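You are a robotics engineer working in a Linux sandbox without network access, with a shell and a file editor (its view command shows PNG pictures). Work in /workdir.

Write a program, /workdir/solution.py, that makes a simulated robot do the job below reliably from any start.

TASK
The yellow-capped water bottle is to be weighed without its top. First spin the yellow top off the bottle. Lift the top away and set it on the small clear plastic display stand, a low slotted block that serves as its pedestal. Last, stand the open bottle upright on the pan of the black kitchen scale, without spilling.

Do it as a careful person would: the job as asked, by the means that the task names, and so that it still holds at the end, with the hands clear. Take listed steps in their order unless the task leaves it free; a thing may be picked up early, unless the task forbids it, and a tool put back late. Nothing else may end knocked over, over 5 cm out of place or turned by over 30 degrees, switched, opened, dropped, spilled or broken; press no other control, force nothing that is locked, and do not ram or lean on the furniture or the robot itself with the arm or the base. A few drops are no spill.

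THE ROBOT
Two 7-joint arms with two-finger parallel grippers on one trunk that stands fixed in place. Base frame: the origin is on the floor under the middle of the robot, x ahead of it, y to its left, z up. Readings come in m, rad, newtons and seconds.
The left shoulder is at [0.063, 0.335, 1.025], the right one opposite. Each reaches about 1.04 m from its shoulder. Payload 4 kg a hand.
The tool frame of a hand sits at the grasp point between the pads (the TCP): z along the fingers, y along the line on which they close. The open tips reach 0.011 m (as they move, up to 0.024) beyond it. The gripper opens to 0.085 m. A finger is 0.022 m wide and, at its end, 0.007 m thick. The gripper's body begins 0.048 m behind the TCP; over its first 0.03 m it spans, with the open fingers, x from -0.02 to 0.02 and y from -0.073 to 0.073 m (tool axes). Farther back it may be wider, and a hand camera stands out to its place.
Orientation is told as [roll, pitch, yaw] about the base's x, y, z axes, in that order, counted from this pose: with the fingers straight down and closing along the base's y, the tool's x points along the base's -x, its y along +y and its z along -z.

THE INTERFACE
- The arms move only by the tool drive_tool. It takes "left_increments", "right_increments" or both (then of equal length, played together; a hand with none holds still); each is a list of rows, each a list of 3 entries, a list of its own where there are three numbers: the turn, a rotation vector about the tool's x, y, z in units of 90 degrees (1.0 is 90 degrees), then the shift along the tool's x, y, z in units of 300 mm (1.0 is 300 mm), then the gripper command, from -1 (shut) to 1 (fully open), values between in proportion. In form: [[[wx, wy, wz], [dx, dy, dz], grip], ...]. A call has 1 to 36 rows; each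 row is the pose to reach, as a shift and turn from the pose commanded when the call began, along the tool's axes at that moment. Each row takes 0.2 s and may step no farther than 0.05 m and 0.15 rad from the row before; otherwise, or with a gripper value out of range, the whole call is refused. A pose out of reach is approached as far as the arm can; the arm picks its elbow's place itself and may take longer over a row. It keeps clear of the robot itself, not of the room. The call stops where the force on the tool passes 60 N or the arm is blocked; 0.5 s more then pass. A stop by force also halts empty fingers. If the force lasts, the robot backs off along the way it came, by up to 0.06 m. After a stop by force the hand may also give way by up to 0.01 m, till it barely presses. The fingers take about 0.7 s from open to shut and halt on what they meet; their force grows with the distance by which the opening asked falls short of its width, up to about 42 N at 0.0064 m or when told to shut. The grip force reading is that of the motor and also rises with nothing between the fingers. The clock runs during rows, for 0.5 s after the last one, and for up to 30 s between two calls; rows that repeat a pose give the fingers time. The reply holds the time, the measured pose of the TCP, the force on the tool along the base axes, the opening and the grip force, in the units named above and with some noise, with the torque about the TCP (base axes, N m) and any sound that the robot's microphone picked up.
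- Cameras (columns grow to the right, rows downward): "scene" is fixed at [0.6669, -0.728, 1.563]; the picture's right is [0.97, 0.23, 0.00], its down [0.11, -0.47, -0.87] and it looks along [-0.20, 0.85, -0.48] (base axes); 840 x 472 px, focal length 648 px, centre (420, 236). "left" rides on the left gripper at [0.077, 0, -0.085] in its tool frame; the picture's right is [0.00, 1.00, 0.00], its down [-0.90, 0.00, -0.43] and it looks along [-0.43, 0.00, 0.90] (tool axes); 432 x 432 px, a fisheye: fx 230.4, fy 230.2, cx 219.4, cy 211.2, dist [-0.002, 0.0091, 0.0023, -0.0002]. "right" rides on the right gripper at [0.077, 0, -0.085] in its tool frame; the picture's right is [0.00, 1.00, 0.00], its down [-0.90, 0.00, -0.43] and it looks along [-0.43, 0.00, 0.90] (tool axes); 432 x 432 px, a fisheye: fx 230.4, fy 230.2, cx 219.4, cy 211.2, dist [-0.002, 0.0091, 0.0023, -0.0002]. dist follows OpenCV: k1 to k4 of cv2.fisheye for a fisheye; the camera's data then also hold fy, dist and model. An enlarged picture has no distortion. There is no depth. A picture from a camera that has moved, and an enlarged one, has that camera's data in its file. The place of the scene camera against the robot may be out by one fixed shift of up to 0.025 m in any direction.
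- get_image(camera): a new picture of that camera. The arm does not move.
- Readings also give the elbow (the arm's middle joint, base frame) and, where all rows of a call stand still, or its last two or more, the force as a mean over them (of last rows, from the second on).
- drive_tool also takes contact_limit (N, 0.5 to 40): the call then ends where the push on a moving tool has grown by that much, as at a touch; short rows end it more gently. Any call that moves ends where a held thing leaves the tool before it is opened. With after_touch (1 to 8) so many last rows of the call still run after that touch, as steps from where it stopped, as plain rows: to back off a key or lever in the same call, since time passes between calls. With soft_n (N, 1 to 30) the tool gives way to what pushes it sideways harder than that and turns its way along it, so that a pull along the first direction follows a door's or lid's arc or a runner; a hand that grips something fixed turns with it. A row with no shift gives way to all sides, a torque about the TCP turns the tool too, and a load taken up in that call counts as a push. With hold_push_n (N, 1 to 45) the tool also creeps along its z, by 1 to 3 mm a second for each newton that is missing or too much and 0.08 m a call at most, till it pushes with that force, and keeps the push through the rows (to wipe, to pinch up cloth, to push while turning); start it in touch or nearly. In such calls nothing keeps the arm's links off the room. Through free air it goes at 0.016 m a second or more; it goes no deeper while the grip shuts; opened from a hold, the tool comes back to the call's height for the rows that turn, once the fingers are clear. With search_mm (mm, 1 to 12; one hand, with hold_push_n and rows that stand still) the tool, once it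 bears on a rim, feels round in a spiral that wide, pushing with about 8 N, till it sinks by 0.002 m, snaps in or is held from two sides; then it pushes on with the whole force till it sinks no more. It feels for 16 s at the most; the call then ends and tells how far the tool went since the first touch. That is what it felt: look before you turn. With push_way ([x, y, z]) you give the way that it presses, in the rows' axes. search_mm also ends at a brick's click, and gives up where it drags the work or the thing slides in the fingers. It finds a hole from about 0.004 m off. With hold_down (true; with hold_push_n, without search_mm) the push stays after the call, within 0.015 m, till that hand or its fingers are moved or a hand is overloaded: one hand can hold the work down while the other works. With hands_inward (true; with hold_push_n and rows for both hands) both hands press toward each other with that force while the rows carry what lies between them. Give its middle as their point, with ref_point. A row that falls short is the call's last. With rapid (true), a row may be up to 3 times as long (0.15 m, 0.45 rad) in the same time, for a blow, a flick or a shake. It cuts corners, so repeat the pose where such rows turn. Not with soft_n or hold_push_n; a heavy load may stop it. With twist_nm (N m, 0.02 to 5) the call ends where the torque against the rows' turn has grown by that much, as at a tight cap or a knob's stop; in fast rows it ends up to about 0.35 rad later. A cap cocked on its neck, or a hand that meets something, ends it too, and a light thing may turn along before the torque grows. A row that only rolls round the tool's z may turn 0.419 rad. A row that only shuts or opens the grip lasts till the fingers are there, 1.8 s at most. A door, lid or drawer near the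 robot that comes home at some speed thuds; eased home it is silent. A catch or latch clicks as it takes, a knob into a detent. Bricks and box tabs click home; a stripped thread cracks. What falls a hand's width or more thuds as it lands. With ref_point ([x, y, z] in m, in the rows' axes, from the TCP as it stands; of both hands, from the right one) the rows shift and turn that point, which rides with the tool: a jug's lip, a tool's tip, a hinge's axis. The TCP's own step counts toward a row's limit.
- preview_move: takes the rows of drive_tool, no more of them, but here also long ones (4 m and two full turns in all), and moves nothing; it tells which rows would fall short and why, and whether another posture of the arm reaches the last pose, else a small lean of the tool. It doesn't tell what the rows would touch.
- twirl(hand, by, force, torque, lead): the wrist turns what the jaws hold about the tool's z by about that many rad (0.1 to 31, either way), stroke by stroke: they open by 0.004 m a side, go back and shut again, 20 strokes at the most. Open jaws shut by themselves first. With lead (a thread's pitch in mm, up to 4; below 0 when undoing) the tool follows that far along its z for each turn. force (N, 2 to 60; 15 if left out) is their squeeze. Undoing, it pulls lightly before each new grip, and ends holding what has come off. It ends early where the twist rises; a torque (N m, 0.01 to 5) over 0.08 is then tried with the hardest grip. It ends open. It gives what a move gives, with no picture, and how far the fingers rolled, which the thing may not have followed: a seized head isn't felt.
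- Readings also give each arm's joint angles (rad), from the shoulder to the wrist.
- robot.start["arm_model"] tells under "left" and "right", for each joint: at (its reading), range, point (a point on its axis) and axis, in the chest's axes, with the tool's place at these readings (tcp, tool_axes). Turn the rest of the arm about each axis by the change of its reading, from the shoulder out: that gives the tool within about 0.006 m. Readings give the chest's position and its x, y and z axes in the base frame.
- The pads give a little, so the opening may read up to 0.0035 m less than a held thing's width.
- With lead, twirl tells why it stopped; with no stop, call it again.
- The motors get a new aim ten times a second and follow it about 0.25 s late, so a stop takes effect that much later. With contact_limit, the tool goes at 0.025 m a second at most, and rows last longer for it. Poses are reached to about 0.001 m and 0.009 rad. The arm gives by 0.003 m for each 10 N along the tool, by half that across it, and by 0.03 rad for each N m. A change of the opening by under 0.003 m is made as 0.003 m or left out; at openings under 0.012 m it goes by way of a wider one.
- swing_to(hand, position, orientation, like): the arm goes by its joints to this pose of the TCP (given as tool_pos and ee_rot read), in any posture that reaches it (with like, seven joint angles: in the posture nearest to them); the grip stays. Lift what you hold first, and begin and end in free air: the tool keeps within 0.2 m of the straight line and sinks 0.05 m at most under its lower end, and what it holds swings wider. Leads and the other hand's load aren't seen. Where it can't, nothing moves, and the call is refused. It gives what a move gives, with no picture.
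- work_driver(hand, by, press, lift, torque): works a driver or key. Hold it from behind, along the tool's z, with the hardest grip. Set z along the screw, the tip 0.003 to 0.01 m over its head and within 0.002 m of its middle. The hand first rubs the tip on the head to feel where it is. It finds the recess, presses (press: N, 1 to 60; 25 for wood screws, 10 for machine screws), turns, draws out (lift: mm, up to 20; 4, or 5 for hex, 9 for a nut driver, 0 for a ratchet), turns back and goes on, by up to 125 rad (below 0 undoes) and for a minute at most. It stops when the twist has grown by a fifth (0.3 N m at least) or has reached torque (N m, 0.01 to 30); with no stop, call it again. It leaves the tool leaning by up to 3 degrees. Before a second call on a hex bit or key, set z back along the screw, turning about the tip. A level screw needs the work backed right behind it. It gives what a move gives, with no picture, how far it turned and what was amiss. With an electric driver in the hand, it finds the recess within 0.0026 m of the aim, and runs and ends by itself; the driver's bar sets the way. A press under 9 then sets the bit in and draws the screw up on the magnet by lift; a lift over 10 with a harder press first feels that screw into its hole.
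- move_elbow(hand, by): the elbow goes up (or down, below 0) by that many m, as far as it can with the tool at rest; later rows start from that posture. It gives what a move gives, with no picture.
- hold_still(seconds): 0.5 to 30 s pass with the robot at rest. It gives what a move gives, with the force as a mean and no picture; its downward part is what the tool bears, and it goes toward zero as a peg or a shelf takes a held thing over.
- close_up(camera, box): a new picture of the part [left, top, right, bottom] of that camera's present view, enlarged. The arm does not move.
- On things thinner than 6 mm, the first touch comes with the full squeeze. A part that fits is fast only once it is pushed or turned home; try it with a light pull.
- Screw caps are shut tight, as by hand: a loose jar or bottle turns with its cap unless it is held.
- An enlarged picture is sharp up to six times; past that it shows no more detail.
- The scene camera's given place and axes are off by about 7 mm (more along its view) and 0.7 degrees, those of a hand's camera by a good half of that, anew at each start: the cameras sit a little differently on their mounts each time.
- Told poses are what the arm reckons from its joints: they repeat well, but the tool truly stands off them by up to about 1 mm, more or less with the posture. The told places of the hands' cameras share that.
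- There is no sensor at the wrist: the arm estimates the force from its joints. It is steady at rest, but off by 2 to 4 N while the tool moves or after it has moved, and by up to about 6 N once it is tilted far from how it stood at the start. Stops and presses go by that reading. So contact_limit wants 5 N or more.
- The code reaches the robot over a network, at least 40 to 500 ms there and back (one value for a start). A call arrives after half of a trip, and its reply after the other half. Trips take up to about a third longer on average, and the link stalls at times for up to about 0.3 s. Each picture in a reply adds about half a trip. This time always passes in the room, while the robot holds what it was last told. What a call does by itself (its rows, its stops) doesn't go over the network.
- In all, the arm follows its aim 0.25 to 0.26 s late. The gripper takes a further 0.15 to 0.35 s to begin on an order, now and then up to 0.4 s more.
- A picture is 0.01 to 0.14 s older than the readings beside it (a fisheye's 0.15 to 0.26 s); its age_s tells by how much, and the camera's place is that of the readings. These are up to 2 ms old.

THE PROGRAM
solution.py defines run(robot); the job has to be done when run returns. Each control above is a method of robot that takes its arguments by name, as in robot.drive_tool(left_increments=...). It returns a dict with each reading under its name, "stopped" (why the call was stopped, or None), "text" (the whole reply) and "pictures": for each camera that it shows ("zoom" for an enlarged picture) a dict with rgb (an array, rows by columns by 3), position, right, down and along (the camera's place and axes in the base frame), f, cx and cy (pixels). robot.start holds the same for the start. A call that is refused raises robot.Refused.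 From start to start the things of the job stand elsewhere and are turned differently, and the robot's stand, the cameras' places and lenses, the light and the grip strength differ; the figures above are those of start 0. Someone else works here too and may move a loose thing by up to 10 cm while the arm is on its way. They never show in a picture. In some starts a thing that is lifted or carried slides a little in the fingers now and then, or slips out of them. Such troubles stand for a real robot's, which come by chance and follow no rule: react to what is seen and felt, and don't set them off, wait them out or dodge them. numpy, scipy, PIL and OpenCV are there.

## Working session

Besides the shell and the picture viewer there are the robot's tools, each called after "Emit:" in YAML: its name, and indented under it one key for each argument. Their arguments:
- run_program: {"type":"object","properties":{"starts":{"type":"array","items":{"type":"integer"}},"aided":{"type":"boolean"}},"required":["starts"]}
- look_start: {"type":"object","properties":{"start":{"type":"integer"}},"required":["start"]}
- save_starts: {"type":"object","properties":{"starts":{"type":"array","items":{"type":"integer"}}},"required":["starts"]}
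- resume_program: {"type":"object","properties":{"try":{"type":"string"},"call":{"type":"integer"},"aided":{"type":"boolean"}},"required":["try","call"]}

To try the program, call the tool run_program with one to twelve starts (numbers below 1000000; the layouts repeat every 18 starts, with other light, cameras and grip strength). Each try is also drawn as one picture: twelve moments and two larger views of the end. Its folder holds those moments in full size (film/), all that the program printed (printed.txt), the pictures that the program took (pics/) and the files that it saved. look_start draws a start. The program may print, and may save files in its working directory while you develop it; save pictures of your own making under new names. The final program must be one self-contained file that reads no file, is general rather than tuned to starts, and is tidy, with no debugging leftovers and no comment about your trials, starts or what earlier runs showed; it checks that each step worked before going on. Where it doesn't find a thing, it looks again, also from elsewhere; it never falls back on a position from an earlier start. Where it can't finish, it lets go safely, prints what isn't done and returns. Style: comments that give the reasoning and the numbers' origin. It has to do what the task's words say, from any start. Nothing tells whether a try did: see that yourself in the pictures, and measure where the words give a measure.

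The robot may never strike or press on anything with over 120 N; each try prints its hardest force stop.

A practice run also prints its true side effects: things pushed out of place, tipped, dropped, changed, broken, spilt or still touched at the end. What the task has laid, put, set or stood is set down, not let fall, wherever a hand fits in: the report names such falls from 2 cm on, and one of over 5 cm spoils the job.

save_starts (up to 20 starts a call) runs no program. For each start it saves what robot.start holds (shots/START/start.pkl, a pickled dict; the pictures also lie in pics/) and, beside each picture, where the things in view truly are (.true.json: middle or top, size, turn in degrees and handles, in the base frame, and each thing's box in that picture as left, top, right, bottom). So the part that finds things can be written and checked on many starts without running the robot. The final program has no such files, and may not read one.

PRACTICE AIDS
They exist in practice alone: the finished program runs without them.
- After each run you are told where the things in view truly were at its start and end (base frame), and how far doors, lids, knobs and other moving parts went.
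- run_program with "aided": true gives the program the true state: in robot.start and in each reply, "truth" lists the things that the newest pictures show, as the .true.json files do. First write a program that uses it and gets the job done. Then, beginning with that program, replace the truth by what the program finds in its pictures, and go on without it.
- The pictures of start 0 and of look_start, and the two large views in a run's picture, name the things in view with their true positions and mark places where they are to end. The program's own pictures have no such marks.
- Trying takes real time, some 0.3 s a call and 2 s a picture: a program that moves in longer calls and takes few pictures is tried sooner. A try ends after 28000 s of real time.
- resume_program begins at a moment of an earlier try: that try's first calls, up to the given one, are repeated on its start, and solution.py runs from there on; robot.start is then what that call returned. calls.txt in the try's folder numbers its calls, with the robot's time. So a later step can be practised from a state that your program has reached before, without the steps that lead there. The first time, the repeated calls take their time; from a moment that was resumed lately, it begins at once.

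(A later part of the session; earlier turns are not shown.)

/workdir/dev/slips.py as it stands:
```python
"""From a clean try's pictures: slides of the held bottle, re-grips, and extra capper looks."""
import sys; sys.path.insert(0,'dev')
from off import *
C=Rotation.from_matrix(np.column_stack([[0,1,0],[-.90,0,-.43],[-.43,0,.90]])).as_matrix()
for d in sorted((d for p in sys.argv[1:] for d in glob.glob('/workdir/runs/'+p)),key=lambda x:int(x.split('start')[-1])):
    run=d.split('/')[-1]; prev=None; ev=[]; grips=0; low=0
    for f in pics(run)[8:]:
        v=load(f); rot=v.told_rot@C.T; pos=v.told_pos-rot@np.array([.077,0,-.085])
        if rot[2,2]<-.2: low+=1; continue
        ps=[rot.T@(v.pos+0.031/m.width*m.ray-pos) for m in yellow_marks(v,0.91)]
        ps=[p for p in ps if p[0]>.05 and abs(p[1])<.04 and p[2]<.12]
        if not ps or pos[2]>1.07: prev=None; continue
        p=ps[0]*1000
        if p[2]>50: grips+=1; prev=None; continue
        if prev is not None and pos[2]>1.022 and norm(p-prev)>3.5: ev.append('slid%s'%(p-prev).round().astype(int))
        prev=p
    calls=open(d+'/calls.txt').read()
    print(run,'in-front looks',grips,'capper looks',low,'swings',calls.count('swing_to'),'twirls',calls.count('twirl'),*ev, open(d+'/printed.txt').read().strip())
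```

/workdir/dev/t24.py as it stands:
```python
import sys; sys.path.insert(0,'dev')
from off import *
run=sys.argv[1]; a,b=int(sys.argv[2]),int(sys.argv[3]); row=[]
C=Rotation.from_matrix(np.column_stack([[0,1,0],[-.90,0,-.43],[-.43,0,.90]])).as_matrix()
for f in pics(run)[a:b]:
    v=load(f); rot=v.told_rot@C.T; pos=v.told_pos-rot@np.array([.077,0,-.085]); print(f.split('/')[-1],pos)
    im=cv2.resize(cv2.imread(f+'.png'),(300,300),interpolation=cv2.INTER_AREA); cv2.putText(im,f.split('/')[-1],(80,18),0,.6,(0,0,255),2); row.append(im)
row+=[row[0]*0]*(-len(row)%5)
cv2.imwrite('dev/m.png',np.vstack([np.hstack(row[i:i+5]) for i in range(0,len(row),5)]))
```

View /workdir/dev/m.png

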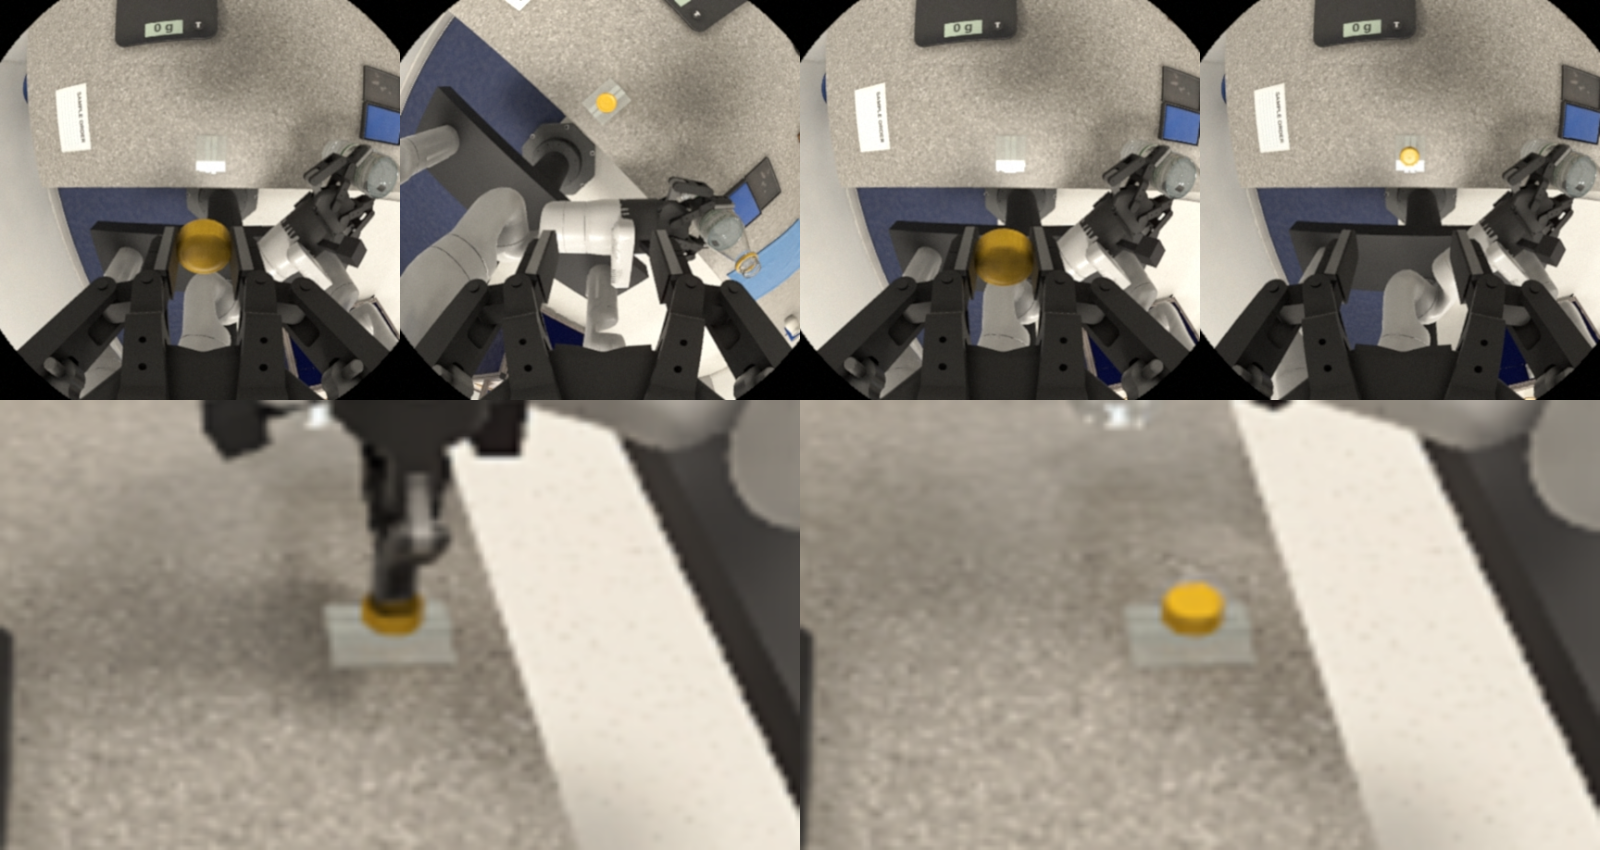

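Emit:
run_program:
  starts: [363,364,365,366,367,368,369,370,371,372,373,374]

```text
start 363: the program ran to its end; ended at 200 s after 91 calls; force stops 0; side effects: none; picture: runs/037_start363/film.png
truly, at the start (base frame, m): water bottle middle [0.484, -0.121, 1.016], turned 64.0 degrees; lid middle [0.484, -0.121, 1.12], turned 64.0 degrees; slotted display stand middle [0.446, 0.133, 0.917], turned 172.0 degrees; kitchen scale pan top [0.743, 0.13, 0.928], turned -90.0 degrees; ink pad middle [0.558, -0.28, 0.918], turned -90.0 degrees; index card middle [0.52, 0.32, 0.911], turned 180.0 degrees; kitchen scale tare button middle [0.639, 0.075, 0.929], slid to -0.0 (shut 0.0, open 0.002)
truly, at the end (base frame, m): water bottle middle [0.74, 0.132, 1.034], turned 103.0 degrees; lid middle [0.447, 0.133, 0.93], turned -52.0 degrees; slotted display stand middle [0.446, 0.133, 0.917], turned 172.0 degrees; kitchen scale pan top [0.743, 0.13, 0.928], turned -90.0 degrees; kitchen scale tare button middle [0.639, 0.075, 0.929], slid to -0.0 (shut 0.0, open 0.002); kitchen scale middle [0.725, 0.13, 0.919], turned -90.0 degrees; index card middle [0.52, 0.32, 0.911], turned 180.0 degrees; microfibre cloth middle [0.529, -0.602, 0.913], its own corners [[0.4, -0.461, 0.913], [0.387, -0.721, 0.913], [0.65, -0.737, 0.913], [0.663, -0.477, 0.913]], 100% lying open; ink pad middle [0.558, -0.28, 0.918], turned -90.0 degrees; pen pot middle [0.878, -0.09, 0.959], turned -90.0 degrees
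truly, parts that move: kitchen scale tare button slides from 0 (shut) to 2 (open) mm: -0 at the start, -0 to -0 on the way, -0 at the end; socket switch turns from -7 (shut) to 7 (open) degrees: -7 at the start, -7 to -7 on the way, -7 at the end; second socket switch turns from -7 (shut) to 7 (open) degrees: 7 at the start, 7 to 7 on the way, 7 at the end

start 364: the program ran to its end; ended at 175 s after 89 calls; force stops 0; side effects: none; picture: runs/037_start364/film.png
truly, at the start (base frame, m): water bottle middle [0.501, -0.101, 1.016], turned 59.0 degrees; lid middle [0.501, -0.101, 1.12], turned 59.0 degrees; slotted display stand middle [0.411, 0.083, 0.917], turned 47.0 degrees; kitchen scale pan top [0.672, 0.13, 0.928], turned -90.0 degrees; kitchen scale tare button middle [0.568, 0.075, 0.929], slid to -0.0 (shut 0.0, open 0.002); ink pad middle [0.558, -0.28, 0.918], turned -90.0 degrees; index card middle [0.52, 0.32, 0.911], turned 180.0 degrees; kitchen scale middle [0.654, 0.13, 0.919], turned -90.0 degrees
truly, at the end (base frame, m): water bottle middle [0.669, 0.13, 1.034], turned 93.0 degrees; lid middle [0.412, 0.082, 0.93], turned -4.0 degrees; slotted display stand middle [0.411, 0.083, 0.917], turned 47.0 degrees; kitchen scale pan top [0.672, 0.13, 0.928], turned -90.0 degrees; kitchen scale tare button middle [0.568, 0.075, 0.929], slid to -0.0 (shut 0.0, open 0.002); kitchen scale middle [0.654, 0.13, 0.919], turned -90.0 degrees; index card middle [0.52, 0.32, 0.911], turned 180.0 degrees; microfibre cloth middle [0.529, -0.602, 0.913], its own corners [[0.4, -0.461, 0.913], [0.387, -0.721, 0.913], [0.65, -0.737, 0.913], [0.663, -0.477, 0.913]], 100% lying open; ink pad middle [0.558, -0.28, 0.918], turned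 -90.0 degrees
truly, parts that move: kitchen scale tare button slides from 0 (shut) to 2 (open) mm: -0 at the start, -0 to -0 on the way, -0 at the end; socket switch turns from -7 (shut) to 7 (open) degrees: -7 at the start, -7 to -7 on the way, -7 at the end; second socket switch turns from -7 (shut) to 7 (open) degrees: 7 at the start, 7 to 7 on the way, 7 at the end

start 365: the program ran to its end; ended at 183 s after 93 calls; force stops 0; side effects: none; picture: runs/037_start365/film.png
truly, at the start (base frame, m): water bottle middle [0.754, -0.129, 1.016], turned -106.0 degrees; lid middle [0.754, -0.129, 1.12], turned -106.0 degrees; slotted display stand middle [0.705, 0.0, 0.917], turned -19.0 degrees; kitchen scale pan top [0.846, 0.159, 0.928], turned -90.0 degrees; index card middle [0.52, 0.27, 0.911], turned 180.0 degrees; ink pad middle [0.558, -0.33, 0.918], turned -90.0 degrees
truly, at the end (base frame, m): water bottle middle [0.841, 0.162, 1.034], turned -85.0 degrees; lid middle [0.706, -0.001, 0.93], turned 101.0 degrees; slotted display stand middle [0.705, 0.0, 0.917], turned -19.0 degrees; kitchen scale pan top [0.846, 0.159, 0.928], turned -90.0 degrees; kitchen scale tare button middle [0.742, 0.104, 0.929], slid to -0.0 (shut 0.0, open 0.002); kitchen scale middle [0.828, 0.159, 0.919], turned -90.0 degrees; index card middle [0.52, 0.27, 0.911], turned 180.0 degrees; ink pad middle [0.558, -0.33, 0.918], turned -90.0 degrees; microfibre cloth middle [0.529, -0.652, 0.913], its own corners [[0.4, -0.511, 0.913], [0.387, -0.771, 0.913], [0.65, -0.787, 0.913], [0.663, -0.527, 0.913]], 100% lying open; pen pot middle [0.878, -0.14, 0.959], turned -90.0 degrees; top left service counter drawer middle [0.625, 0.071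, 0.778], slid to 0.0 (shut 0.0, open 0.475)
truly, parts that move: kitchen scale tare button slides from 0 (shut) to 2 (open) mm: -0 at the start, -0 to -0 on the way, -0 at the end; socket switch turns from -7 (shut) to 7 (open) degrees: -7 at the start, -7 to -7 on the way, -7 at the end; second socket switch turns from -7 (shut) to 7 (open) degrees: 7 at the start, 7 to 7 on the way, 7 at the end; top left service counter drawer slides from 0 (shut) to 475 (open) mm: 0 at the start, 0 to 0 on the way, 0 at the end; second left service counter drawer slides from 0 (shut) to 475 (open) mm: 0 at the start, 0 to 0 on the way, 0 at the end

start 366: the program ran to its end; ended at 212 s after 104 calls; force stops 0; side effects: none; picture: runs/037_start366/film.png
truly, at the start (base frame, m): water bottle middle [0.668, -0.148, 1.016], turned 16.0 degrees; lid middle [0.668, -0.148, 1.12], turned 16.0 degrees; slotted display stand middle [0.695, 0.254, 0.917], turned -171.0 degrees; kitchen scale pan top [0.898, 0.13, 0.928], turned -90.0 degrees; ink pad middle [0.558, -0.28, 0.918], turned -90.0 degrees; index card middle [0.52, 0.32, 0.911], turned 180.0 degrees
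truly, at the end (base frame, m): water bottle middle [0.889, 0.127, 1.034], turned 60.0 degrees; lid middle [0.697, 0.255, 0.93], turned 34.0 degrees; slotted display stand middle [0.695, 0.254, 0.917], turned -171.0 degrees; kitchen scale pan top [0.898, 0.13, 0.928], turned -90.0 degrees; kitchen scale tare button middle [0.794, 0.075, 0.929], slid to -0.0 (shut 0.0, open 0.002); kitchen scale middle [0.88, 0.13, 0.919], turned -90.0 degrees; pen pot middle [0.878, -0.09, 0.959], turned -90.0 degrees; socket switch middle [0.983, -0.216, 1.147], turned to -7.0 degrees (shut -7.0, open 7.0); second socket switch middle [0.983, -0.245, 1.147], turned to 7.0 degrees (shut -7.0, open 7.0); index card middle [0.52, 0.32, 0.911], turned 180.0 degrees; rubber stamp middle [0.902, -0.26, 0.949], turned 180.0 degrees
truly, parts that move: kitchen scale tare button slides from 0 (shut) to 2 (open) mm: -0 at the start, -0 to -0 on the way, -0 at the end; socket switch turns from -7 (shut) to 7 (open) degrees: -7 at the start, -7 to -7 on the way, -7 at the end; second socket switch turns from -7 (shut) to 7 (open) degrees: 7 at the start, 7 to 7 on the way, 7 at the end

start 367: the program ran to its end; ended at 225 s after 107 calls; force stops 0; side effects: none; picture: runs/037_start367/film.png
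truly, at the start (base frame, m): water bottle middle [0.707, -0.131, 1.016], turned 53.0 degrees; lid middle [0.707, -0.131, 1.12], turned 53.0 degrees; slotted display stand middle [0.518, -0.045, 0.917], turned 140.0 degrees; kitchen scale pan top [0.896, 0.216, 0.928], turned -90.0 degrees; ink pad middle [0.608, -0.28, 0.918], turned -90.0 degrees; index card middle [0.57, 0.32, 0.911], turned 180.0 degrees
truly, at the end (base frame, m): water bottle middle [0.888, 0.216, 1.034], turned 81.0 degrees; lid middle [0.519, -0.047, 0.93], turned -114.0 degrees; slotted display stand middle [0.518, -0.045, 0.917], turned 140.0 degrees; kitchen scale pan top [0.896, 0.216, 0.928], turned -90.0 degrees; kitchen scale tare button middle [0.792, 0.161, 0.929], slid to -0.0 (shut 0.0, open 0.002); kitchen scale middle [0.878, 0.216, 0.919], turned -90.0 degrees; index card middle [0.57, 0.32, 0.911], turned 180.0 degrees; microfibre cloth middle [0.579, -0.602, 0.913], its own corners [[0.45, -0.461, 0.913], [0.437, -0.721, 0.913], [0.7, -0.737, 0.913], [0.713, -0.477, 0.913]], 100% lying open; pen pot middle [0.928, -0.09, 0.959], turned -90.0 degrees; ink pad middle [0.608, -0.28, 0.918], turned -90.0 degrees
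truly, parts that move: kitchen scale tare button slides from 0 (shut) to 2 (open) mm: -0 at the start, -0 to -0 on the way, -0 at the end; socket switch turns from -7 (shut) to 7 (open) degrees: -7 at the start, -7 to -7 on the way, -7 at the end; second socket switch turns from -7 (shut) to 7 (open) degrees: 7 at the start, 7 to 7 on the way, 7 at the end

start 368: the program ran to its end; ended at 233 s after 121 calls; force stops 0; side effects: none; picture: runs/037_start368/film.png
truly, at the start (base frame, m): water bottle middle [0.76, -0.072, 1.016], turned 47.0 degrees; lid middle [0.76, -0.072, 1.12], turned 47.0 degrees; slotted display stand middle [0.637, 0.034, 0.917], turned -2.0 degrees; kitchen scale pan top [0.852, 0.13, 0.928], turned -90.0 degrees; ink pad middle [0.608, -0.28, 0.918], turned -90.0 degrees; index card middle [0.57, 0.32, 0.911], turned 180.0 degrees
truly, at the end (base frame, m): water bottle middle [0.848, 0.131, 1.034], turned 55.0 degrees; lid middle [0.638, 0.035, 0.93], turned -84.0 degrees; slotted display stand middle [0.638, 0.034, 0.917], turned -2.0 degrees; kitchen scale pan top [0.852, 0.13, 0.928], turned -90.0 degrees; kitchen scale middle [0.834, 0.13, 0.919], turned -90.0 degrees; index card middle [0.569, 0.322, 0.911], turned -179.0 degrees; pen pot middle [0.928, -0.09, 0.959], turned -90.0 degrees; top left service counter drawer middle [0.675, 0.121, 0.778], slid to 0.0 (shut 0.0, open 0.475); microfibre cloth middle [0.579, -0.602, 0.913], its own corners [[0.45, -0.461, 0.913], [0.437, -0.721, 0.913], [0.7, -0.737, 0.913], [0.713, -0.477, 0.913]], 100% lying open; ink pad middle [0.608, -0.28, 0.918], turned -90.0 degrees
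truly, parts that move: kitchen scale tare button slides from 0 (shut) to 2 (open) mm: -0 at the start, -0 to -0 on the way, -0 at the end; socket switch turns from -7 (shut) to 7 (open) degrees: -7 at the start, -7 to -7 on the way, -7 at the end; top left service counter drawer slides from 0 (shut) to 475 (open) mm: 0 at the start, 0 to 0 on the way, 0 at the end; second socket switch turns from -7 (shut) to 7 (open) degrees: 7 at the start, 7 to 7 on the way, 7 at the end; second left service counter drawer slides from 0 (shut) to 475 (open) mm: 0 at the start, 0 to 0 on the way, 0 at the end

start 369: the program ran to its end; ended at 189 s after 97 calls; force stops 0; side effects: none; picture: runs/037_start369/film.png
truly, at the start (base frame, m): water bottle middle [0.709, -0.183, 1.016], turned 134.0 degrees; lid middle [0.709, -0.183, 1.12], turned 134.0 degrees; slotted display stand middle [0.527, 0.015, 0.917], turned 3.0 degrees; kitchen scale pan top [0.72, 0.13, 0.928], turned -90.0 degrees; ink pad middle [0.558, -0.28, 0.918], turned -90.0 degrees; kitchen scale tare button middle [0.616, 0.075, 0.929], slid to -0.0 (shut 0.0, open 0.002); index card middle [0.52, 0.32, 0.911], turned 180.0 degrees
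truly, at the end (base frame, m): water bottle middle [0.717, 0.131, 1.034], turned 165.0 degrees; lid middle [0.529, 0.014, 0.93], turned 11.0 degrees; slotted display stand middle [0.527, 0.015, 0.917], turned 3.0 degrees; kitchen scale pan top [0.72, 0.13, 0.928], turned -90.0 degrees; kitchen scale tare button middle [0.616, 0.075, 0.929], slid to -0.0 (shut 0.0, open 0.002); kitchen scale middle [0.702, 0.13, 0.919], turned -90.0 degrees; index card middle [0.52, 0.32, 0.911], turned 180.0 degrees; top left service counter drawer middle [0.625, 0.121, 0.778], slid to 0.0 (shut 0.0, open 0.475); microfibre cloth middle [0.529, -0.602, 0.913], its own corners [[0.4, -0.461, 0.913], [0.387, -0.721, 0.913], [0.65, -0.737, 0.913], [0.663, -0.477, 0.913]], 100% lying open; ink pad middle [0.558, -0.28, 0.918], turned -90.0 degrees; pen pot middle [0.878, -0.09, 0.959], turned -90.0 degrees
truly, parts that move: kitchen scale tare button slides from 0 (shut) to 2 (open) mm: -0 at the start, -0 to -0 on the way, -0 at the end; socket switch turns from -7 (shut) to 7 (open) degrees: -7 at the start, -7 to -7 on the way, -7 at the end; second socket switch turns from -7 (shut) to 7 (open) degrees: 7 at the start, 7 to 7 on the way, 7 at the end; top left service counter drawer slides from 0 (shut) to 475 (open) mm: 0 at the start, 0 to 0 on the way, 0 at the end

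start 370: the program ran to its end; ended at 206 s after 106 calls; force stops 0; side effects: none; picture: runs/037_start370/film.png
truly, at the start (base frame, m): water bottle middle [0.711, -0.17, 1.016], turned -81.0 degrees; lid middle [0.711, -0.17, 1.12], turned -81.0 degrees; slotted display stand middle [0.422, -0.094, 0.917], turned 28.0 degrees; kitchen scale pan top [0.784, 0.13, 0.928], turned -90.0 degrees; ink pad middle [0.558, -0.28, 0.918], turned -90.0 degrees; index card middle [0.52, 0.32, 0.911], turned 180.0 degrees; kitchen scale tare button middle [0.68, 0.075, 0.929], slid to -0.0 (shut 0.0, open 0.002)
truly, at the end (base frame, m): water bottle middle [0.781, 0.128, 1.034], turned -29.0 degrees; lid middle [0.421, -0.095, 0.93], turned -83.0 degrees; slotted display stand middle [0.422, -0.094, 0.917], turned 28.0 degrees; kitchen scale pan top [0.784, 0.13, 0.928], turned -90.0 degrees; kitchen scale tare button middle [0.68, 0.075, 0.929], slid to -0.0 (shut 0.0, open 0.002); kitchen scale middle [0.766, 0.13, 0.919], turned -90.0 degrees; pen pot middle [0.878, -0.09, 0.959], turned -90.0 degrees; socket switch middle [0.983, -0.216, 1.147], turned to -7.0 degrees (shut -7.0, open 7.0); index card middle [0.52, 0.32, 0.911], turned 180.0 degrees; rubber stamp middle [0.788, -0.26, 0.949], turned 180.0 degrees; top left service counter drawer middle [0.625, 0.121, 0.778], slid to 0.0 (shut 0.0, open 0.475); second socket switch middle [0.983, -0.245, 1.147], turned to 7.0 degrees (shut -7.0, open 7.0)
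truly, parts that move: kitchen scale tare button slides from 0 (shut) to 2 (open) mm: -0 at the start, -0 to -0 on the way, -0 at the end; socket switch turns from -7 (shut) to 7 (open) degrees: -7 at the start, -7 to -7 on the way, -7 at the end; second socket switch turns from -7 (shut) to 7 (open) degrees: 7 at the start, 7 to 7 on the way, 7 at the end; top left service counter drawer slides from 0 (shut) to 475 (open) mm: 0 at the start, 0 to 0 on the way, 0 at the end; second left service counter drawer slides from 0 (shut) to 475 (open) mm: 0 at the start, 0 to 0 on the way, 0 at the end

start 371: the program ran to its end; ended at 175 s after 94 calls; force stops 0; side effects: none; picture: runs/037_start371/film.png
truly, at the start (base frame, m): water bottle middle [0.456, -0.096, 1.016], turned 120.0 degrees; lid middle [0.456, -0.096, 1.12], turned 120.0 degrees; slotted display stand middle [0.453, 0.064, 0.917], turned -69.0 degrees; kitchen scale pan top [0.846, -0.024, 0.928], turned -90.0 degrees; index card middle [0.52, 0.22, 0.911], turned 180.0 degrees; ink pad middle [0.558, -0.38, 0.918], turned -90.0 degrees
truly, at the end (base frame, m): water bottle middle [0.851, -0.025, 1.034], turned 162.0 degrees; lid middle [0.454, 0.063, 0.93], turned -43.0 degrees; slotted display stand middle [0.453, 0.064, 0.917], turned -69.0 degrees; kitchen scale pan top [0.846, -0.024, 0.928], turned -90.0 degrees; kitchen scale middle [0.828, -0.024, 0.919], turned -90.0 degrees; kitchen scale tare button middle [0.742, -0.079, 0.929], slid to -0.0 (shut 0.0, open 0.002); pen pot middle [0.878, -0.19, 0.959], turned -90.0 degrees; ink pad middle [0.558, -0.38, 0.918], turned -90.0 degrees; index card middle [0.52, 0.22, 0.911], turned 180.0 degrees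; socket switch middle [0.983, -0.316, 1.147], turned to -7.0 degrees (shut -7.0, open 7.0); second socket switch middle [0.983, -0.345, 1.147], turned to 7.0 degrees (shut -7.0, open 7.0); microfibre cloth middle [0.529, -0.702, 0.913], its own corners [[0.4, -0.561, 0.913], [0.387, -0.821, 0.913], [0.65, -0.837, 0.913], [0.663, -0.577, 0.913]], 100% lying open
truly, parts that move: kitchen scale tare button slides from 0 (shut) to 2 (open) mm: -0 at the start, -0 to -0 on the way, -0 at the end; socket switch turns from -7 (shut) to 7 (open) degrees: -7 at the start, -7 to -7 on the way, -7 at the end; second socket switch turns from -7 (shut) to 7 (open) degrees: 7 at the start, 7 to 7 on the way, 7 at the end

start 372: the program ran to its end; ended at 188 s after 87 calls; force stops 0; side effects: none; picture: runs/037_start372/film.png
truly, at the start (base frame, m): water bottle middle [0.503, -0.131, 1.016], turned 126.0 degrees; lid middle [0.503, -0.131, 1.12], turned 126.0 degrees; slotted display stand middle [0.656, -0.053, 0.917], turned -2.0 degrees; kitchen scale pan top [0.735, 0.13, 0.928], turned -90.0 degrees; ink pad middle [0.558, -0.28, 0.918], turned -90.0 degrees; kitchen scale tare button middle [0.631, 0.075, 0.929], slid to -0.0 (shut 0.0, open 0.002); index card middle [0.52, 0.32, 0.911], turned 180.0 degrees
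truly, at the end (base frame, m): water bottle middle [0.727, 0.133, 1.034], turned 155.0 degrees; lid middle [0.656, -0.054, 0.93], turned 10.0 degrees; slotted display stand middle [0.656, -0.053, 0.917], turned -2.0 degrees; kitchen scale pan top [0.735, 0.13, 0.928], turned -90.0 degrees; kitchen scale tare button middle [0.631, 0.075, 0.929], slid to -0.0 (shut 0.0, open 0.002); kitchen scale middle [0.717, 0.13, 0.919], turned -90.0 degrees; index card middle [0.52, 0.32, 0.911], turned 180.0 degrees; microfibre cloth middle [0.529, -0.602, 0.913], its own corners [[0.4, -0.461, 0.913], [0.387, -0.721, 0.913], [0.65, -0.737, 0.913], [0.663, -0.477, 0.913]], 100% lying open; ink pad middle [0.558, -0.28, 0.918], turned -90.0 degrees; pen pot middle [0.878, -0.09, 0.959], turned -90.0 degrees
truly, parts that move: kitchen scale tare button slides from 0 (shut) to 2 (open) mm: -0 at the start, -0 to -0 on the way, -0 at the end; socket switch turns from -7 (shut) to 7 (open) degrees: -7 at the start, -7 to -7 on the way, -7 at the end; second socket switch turns from -7 (shut) to 7 (open) degrees: 7 at the start, 7 to 7 on the way, 7 at the end

start 373: the program ran to its end; ended at 178 s after 93 calls; force stops 0; side effects: none; picture: runs/037_start373/film.png
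truly, at the start (base frame, m): water bottle middle [0.575, -0.103, 1.016], turned 124.0 degrees; lid middle [0.575, -0.103, 1.12], turned 124.0 degrees; slotted display stand middle [0.594, -0.016, 0.917], turned 174.0 degrees; kitchen scale pan top [0.896, 0.139, 0.928], turned -90.0 degrees; index card middle [0.57, 0.27, 0.911], turned 180.0 degrees; ink pad middle [0.608, -0.33, 0.918], turned -90.0 degrees
truly, at the end (base frame, m): water bottle middle [0.892, 0.139, 1.034], turned 150.0 degrees; lid middle [0.594, -0.015, 0.93], turned -4.0 degrees; slotted display stand middle [0.594, -0.016, 0.917], turned 174.0 degrees; kitchen scale pan top [0.896, 0.139, 0.928], turned -90.0 degrees; kitchen scale middle [0.878, 0.139, 0.919], turned -90.0 degrees; index card middle [0.57, 0.27, 0.911], turned 180.0 degrees; ink pad middle [0.608, -0.33, 0.918], turned -90.0 degrees; pen pot middle [0.928, -0.14, 0.959], turned -90.0 degrees; microfibre cloth middle [0.579, -0.652, 0.913], its own corners [[0.45, -0.511, 0.913], [0.437, -0.771, 0.913], [0.7, -0.787, 0.913], [0.713, -0.527, 0.913]], 100% lying open
truly, parts that move: kitchen scale tare button slides from 0 (shut) to 2 (open) mm: -0 at the start, -0 to -0 on the way, -0 at the end; socket switch turns from -7 (shut) to 7 (open) degrees: -7 at the start, -7 to -7 on the way, -7 at the end; second socket switch turns from -7 (shut) to 7 (open) degrees: 7 at the start, 7 to 7 on the way, 7 at the end; top left service counter drawer slides from 0 (shut) to 475 (open) mm: 0 at the start, 0 to 0 on the way, 0 at the end

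start 374: the program ran to its end; ended at 164 s after 93 calls; force stops 0; side effects: none; picture: runs/037_start374/film.png
truly, at the start (base frame, m): water bottle middle [0.68, -0.089, 1.016], turned -154.0 degrees; lid middle [0.68, -0.089, 1.12], turned -154.0 degrees; slotted display stand middle [0.519, 0.12, 0.917], turned -138.0 degrees; kitchen scale pan top [0.846, 0.14, 0.928], turned -90.0 degrees; ink pad middle [0.558, -0.23, 0.918], turned -90.0 degrees; index card middle [0.52, 0.37, 0.911], turned 180.0 degrees
truly, at the end (base frame, m): water bottle middle [0.853, 0.138, 1.034], turned -128.0 degrees; lid middle [0.52, 0.12, 0.93], turned -89.0 degrees; slotted display stand middle [0.519, 0.12, 0.917], turned -138.0 degrees; kitchen scale pan top [0.846, 0.14, 0.928], turned -90.0 degrees; kitchen scale middle [0.828, 0.14, 0.919], turned -90.0 degrees; pen pot middle [0.878, -0.04, 0.959], turned -90.0 degrees; microfibre cloth middle [0.529, -0.552, 0.913], its own corners [[0.4, -0.411, 0.913], [0.387, -0.671, 0.913], [0.65, -0.687, 0.913], [0.663, -0.427, 0.913]], 100% lying open; index card middle [0.52, 0.37, 0.911], turned 180.0 degrees; socket switch middle [0.983, -0.166, 1.147], turned to -7.0 degrees (shut -7.0, open 7.0); second socket switch middle [0.983, -0.195, 1.147], turned to 7.0 degrees (shut -7.0, open 7.0); ink pad middle [0.558, -0.23, 0.918], turned -90.0 degrees
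truly, parts that move: kitchen scale tare button slides from 0 (shut) to 2 (open) mm: -0 at the start, -0 to -0 on the way, -0 at the end; socket switch turns from -7 (shut) to 7 (open) degrees: -7 at the start, -7 to -7 on the way, -7 at the end; second socket switch turns from -7 (shut) to 7 (open) degrees: 7 at the start, 7 to 7 on the way, 7 at the end
```

```bash
cd /workdir; for d in runs/037_*; do echo "$d: $(cat $d/printed.txt | head -c 300)"; done; python3 dev/slips.py '037_*'; python3 dev/t24.py 037_start368 17 42
```

```text
runs/037_start363: 
runs/037_start364: 
runs/037_start365: 
runs/037_start366: 
runs/037_start367: 
runs/037_start368: 
runs/037_start369: 
runs/037_start370: 
runs/037_start371: 
runs/037_start372: 
runs/037_start373: 
runs/037_start374: 
037_start363 in-front looks 3 capper looks 8 swings 9 twirls 1 
037_start364 in-front looks 3 capper looks 8 swings 9 twirls 1 
037_start365 in-front looks 3 capper looks 8 swings 9 twirls 1 
037_start366 in-front looks 3 capper looks 10 swings 12 twirls 1 
037_start367 in-front looks 3 capper looks 9 swings 9 twirls 1 
037_start368 in-front looks 3 capper looks 14 swings 13 twirls 1 
037_start369 in-front looks 3 capper looks 9 swings 9 twirls 1 
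037_start370 in-front looks 3 capper looks 10 swings 12 twirls 1 
037_start371 in-front looks 3 capper looks 10 swings 12 twirls 1 slid[-9  0 -5] 
037_start372 in-front looks 3 capper looks 8 swings 9 twirls 1 
037_start373 in-front looks 3 capper looks 8 swings 9 twirls 1 
037_start374 in-front looks 3 capper looks 7 swings 9 twirls 1 slid[-4  0 -3] slid[-9  0 -4] 
046_left [ 0.577 -0.152  1.03 ]
048_left [ 0.551 -0.155  1.03 ]
053_right [ 0.555 -0.16   1.177]
056_right [ 0.554 -0.16   1.177]
070_right [0.63  0.029 1.182]
076_left [ 0.552 -0.155  1.017]
081_right [ 0.4   -0.3    1.259]
083_right [ 0.56  -0.1    1.229]
085_right [0.58  0.202 1.18 ]
097_right [0.63  0.029 1.181]
100_right [ 0.4   -0.301  1.26 ]
102_right [ 0.56  -0.1    1.229]
110_right [0.629 0.03  1.182]
112_left [ 0.551 -0.155  1.017]
113_right [ 0.448 -0.459  1.283]
114_left [ 0.551 -0.155  1.017]
117_left [ 0.551 -0.155  1.029]
119_left [ 0.597 -0.111  1.03 ]
121_left [ 0.638 -0.071  1.03 ]
123_left [ 0.701 -0.04   1.03 ]
126_left [ 0.782 -0.023  1.032]
128_left [0.839 0.004 1.049]
130_left [0.847 0.082 1.049]
132_left [0.844 0.133 1.049]
133_left [0.844 0.133 1.049]
```

View /workdir/runs/037_start368/film.png

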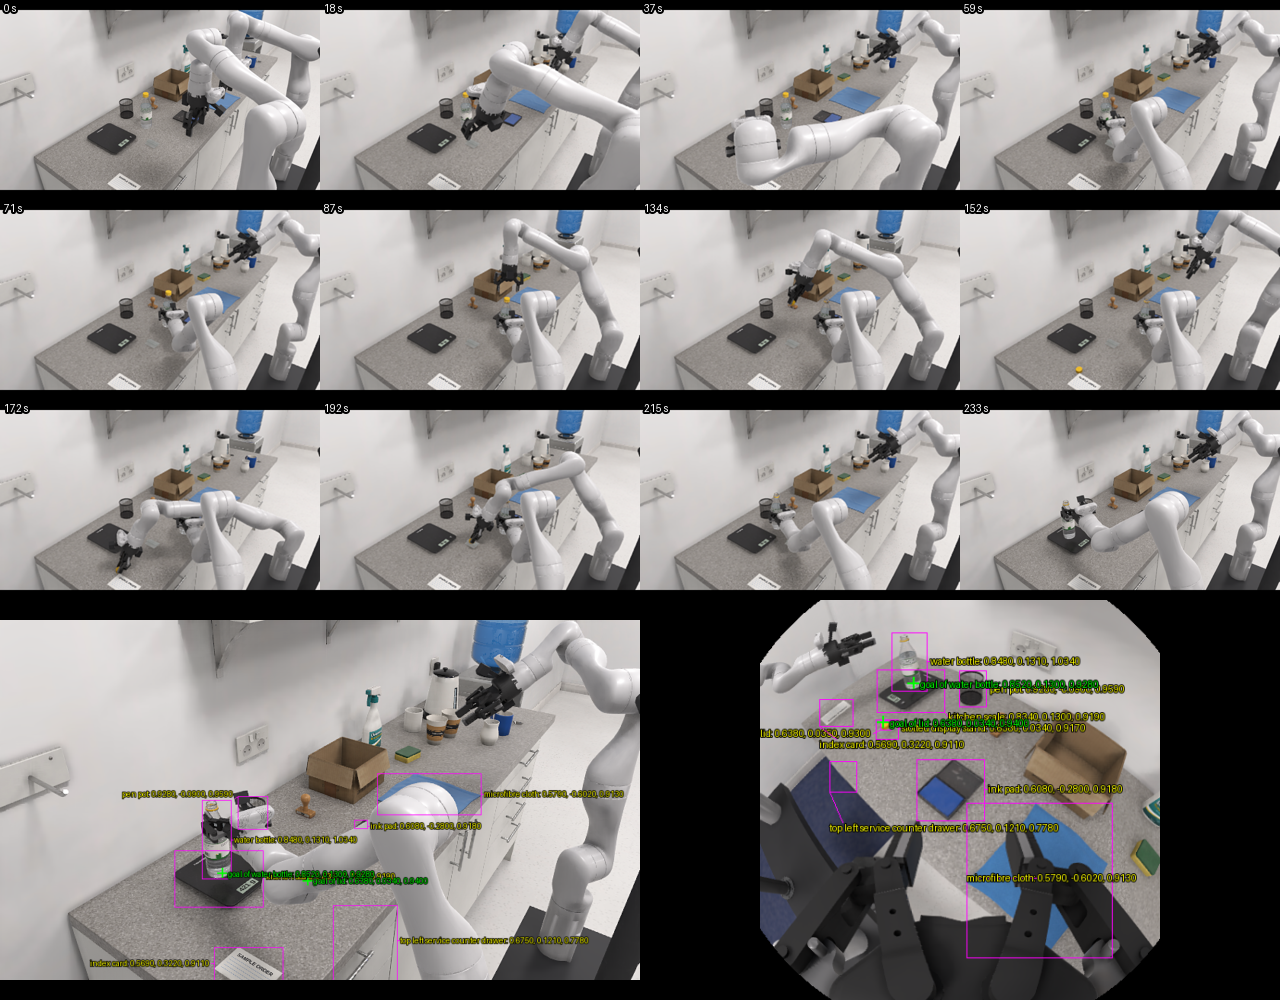

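```bash
cd /workdir; cmp solution.py runs/037_start374/solution.py && cmp solution.py runs/036_start351/solution.py && echo same; grep -nE "open\(|pickle|truth|imwrite|import os|import sys|np\.save|np\.load" solution.py; grep -nE "print\(" solution.py; grep -niE "trial|earlier run|start [0-9]|debug|TODO" solution.py; python3 -m pyflakes solution.py 2>&1 | head; python3 - <<'E'
import cv2, numpy as np
ims=[]
for s in range(363,375):
    f=cv2.imread(f'/workdir/runs/037_start{s}/film.png')[620:980,0:640].copy()
    cv2.putText(f,str(s),(5,25),0,.9,(0,0,255),2); ims.append(cv2.resize(f,(533,300),interpolation=cv2.INTER_AREA))
cv2.imwrite('/workdir/dev/m.png',np.vstack([np.hstack(ims[i:i+3]) for i in range(0,12,3)]))
E
```

```text
same
1488:                print(f"While letting go, {trouble}.")
1519:        print(f"Stopped because {trouble}. Not done: {'; '.join(job.to_do)}.")
python3.13: No module named pyflakes
```

View /workdir/dev/m.png

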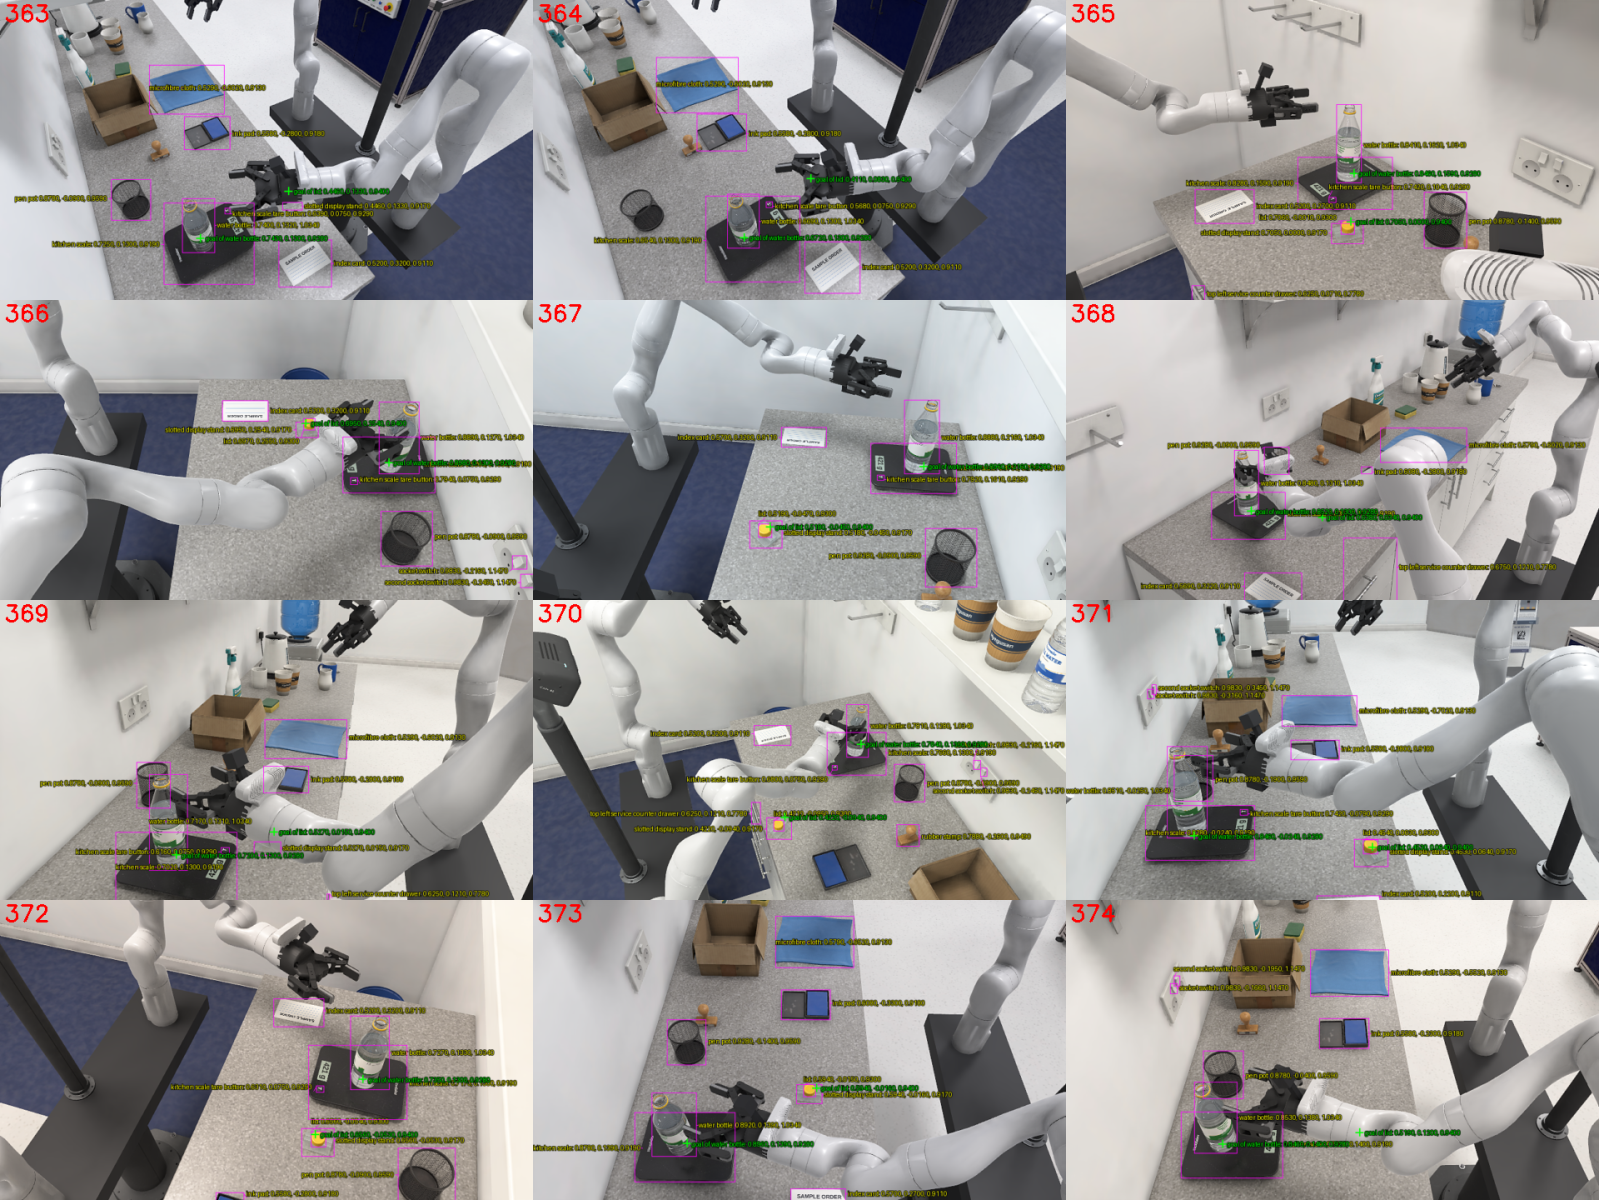

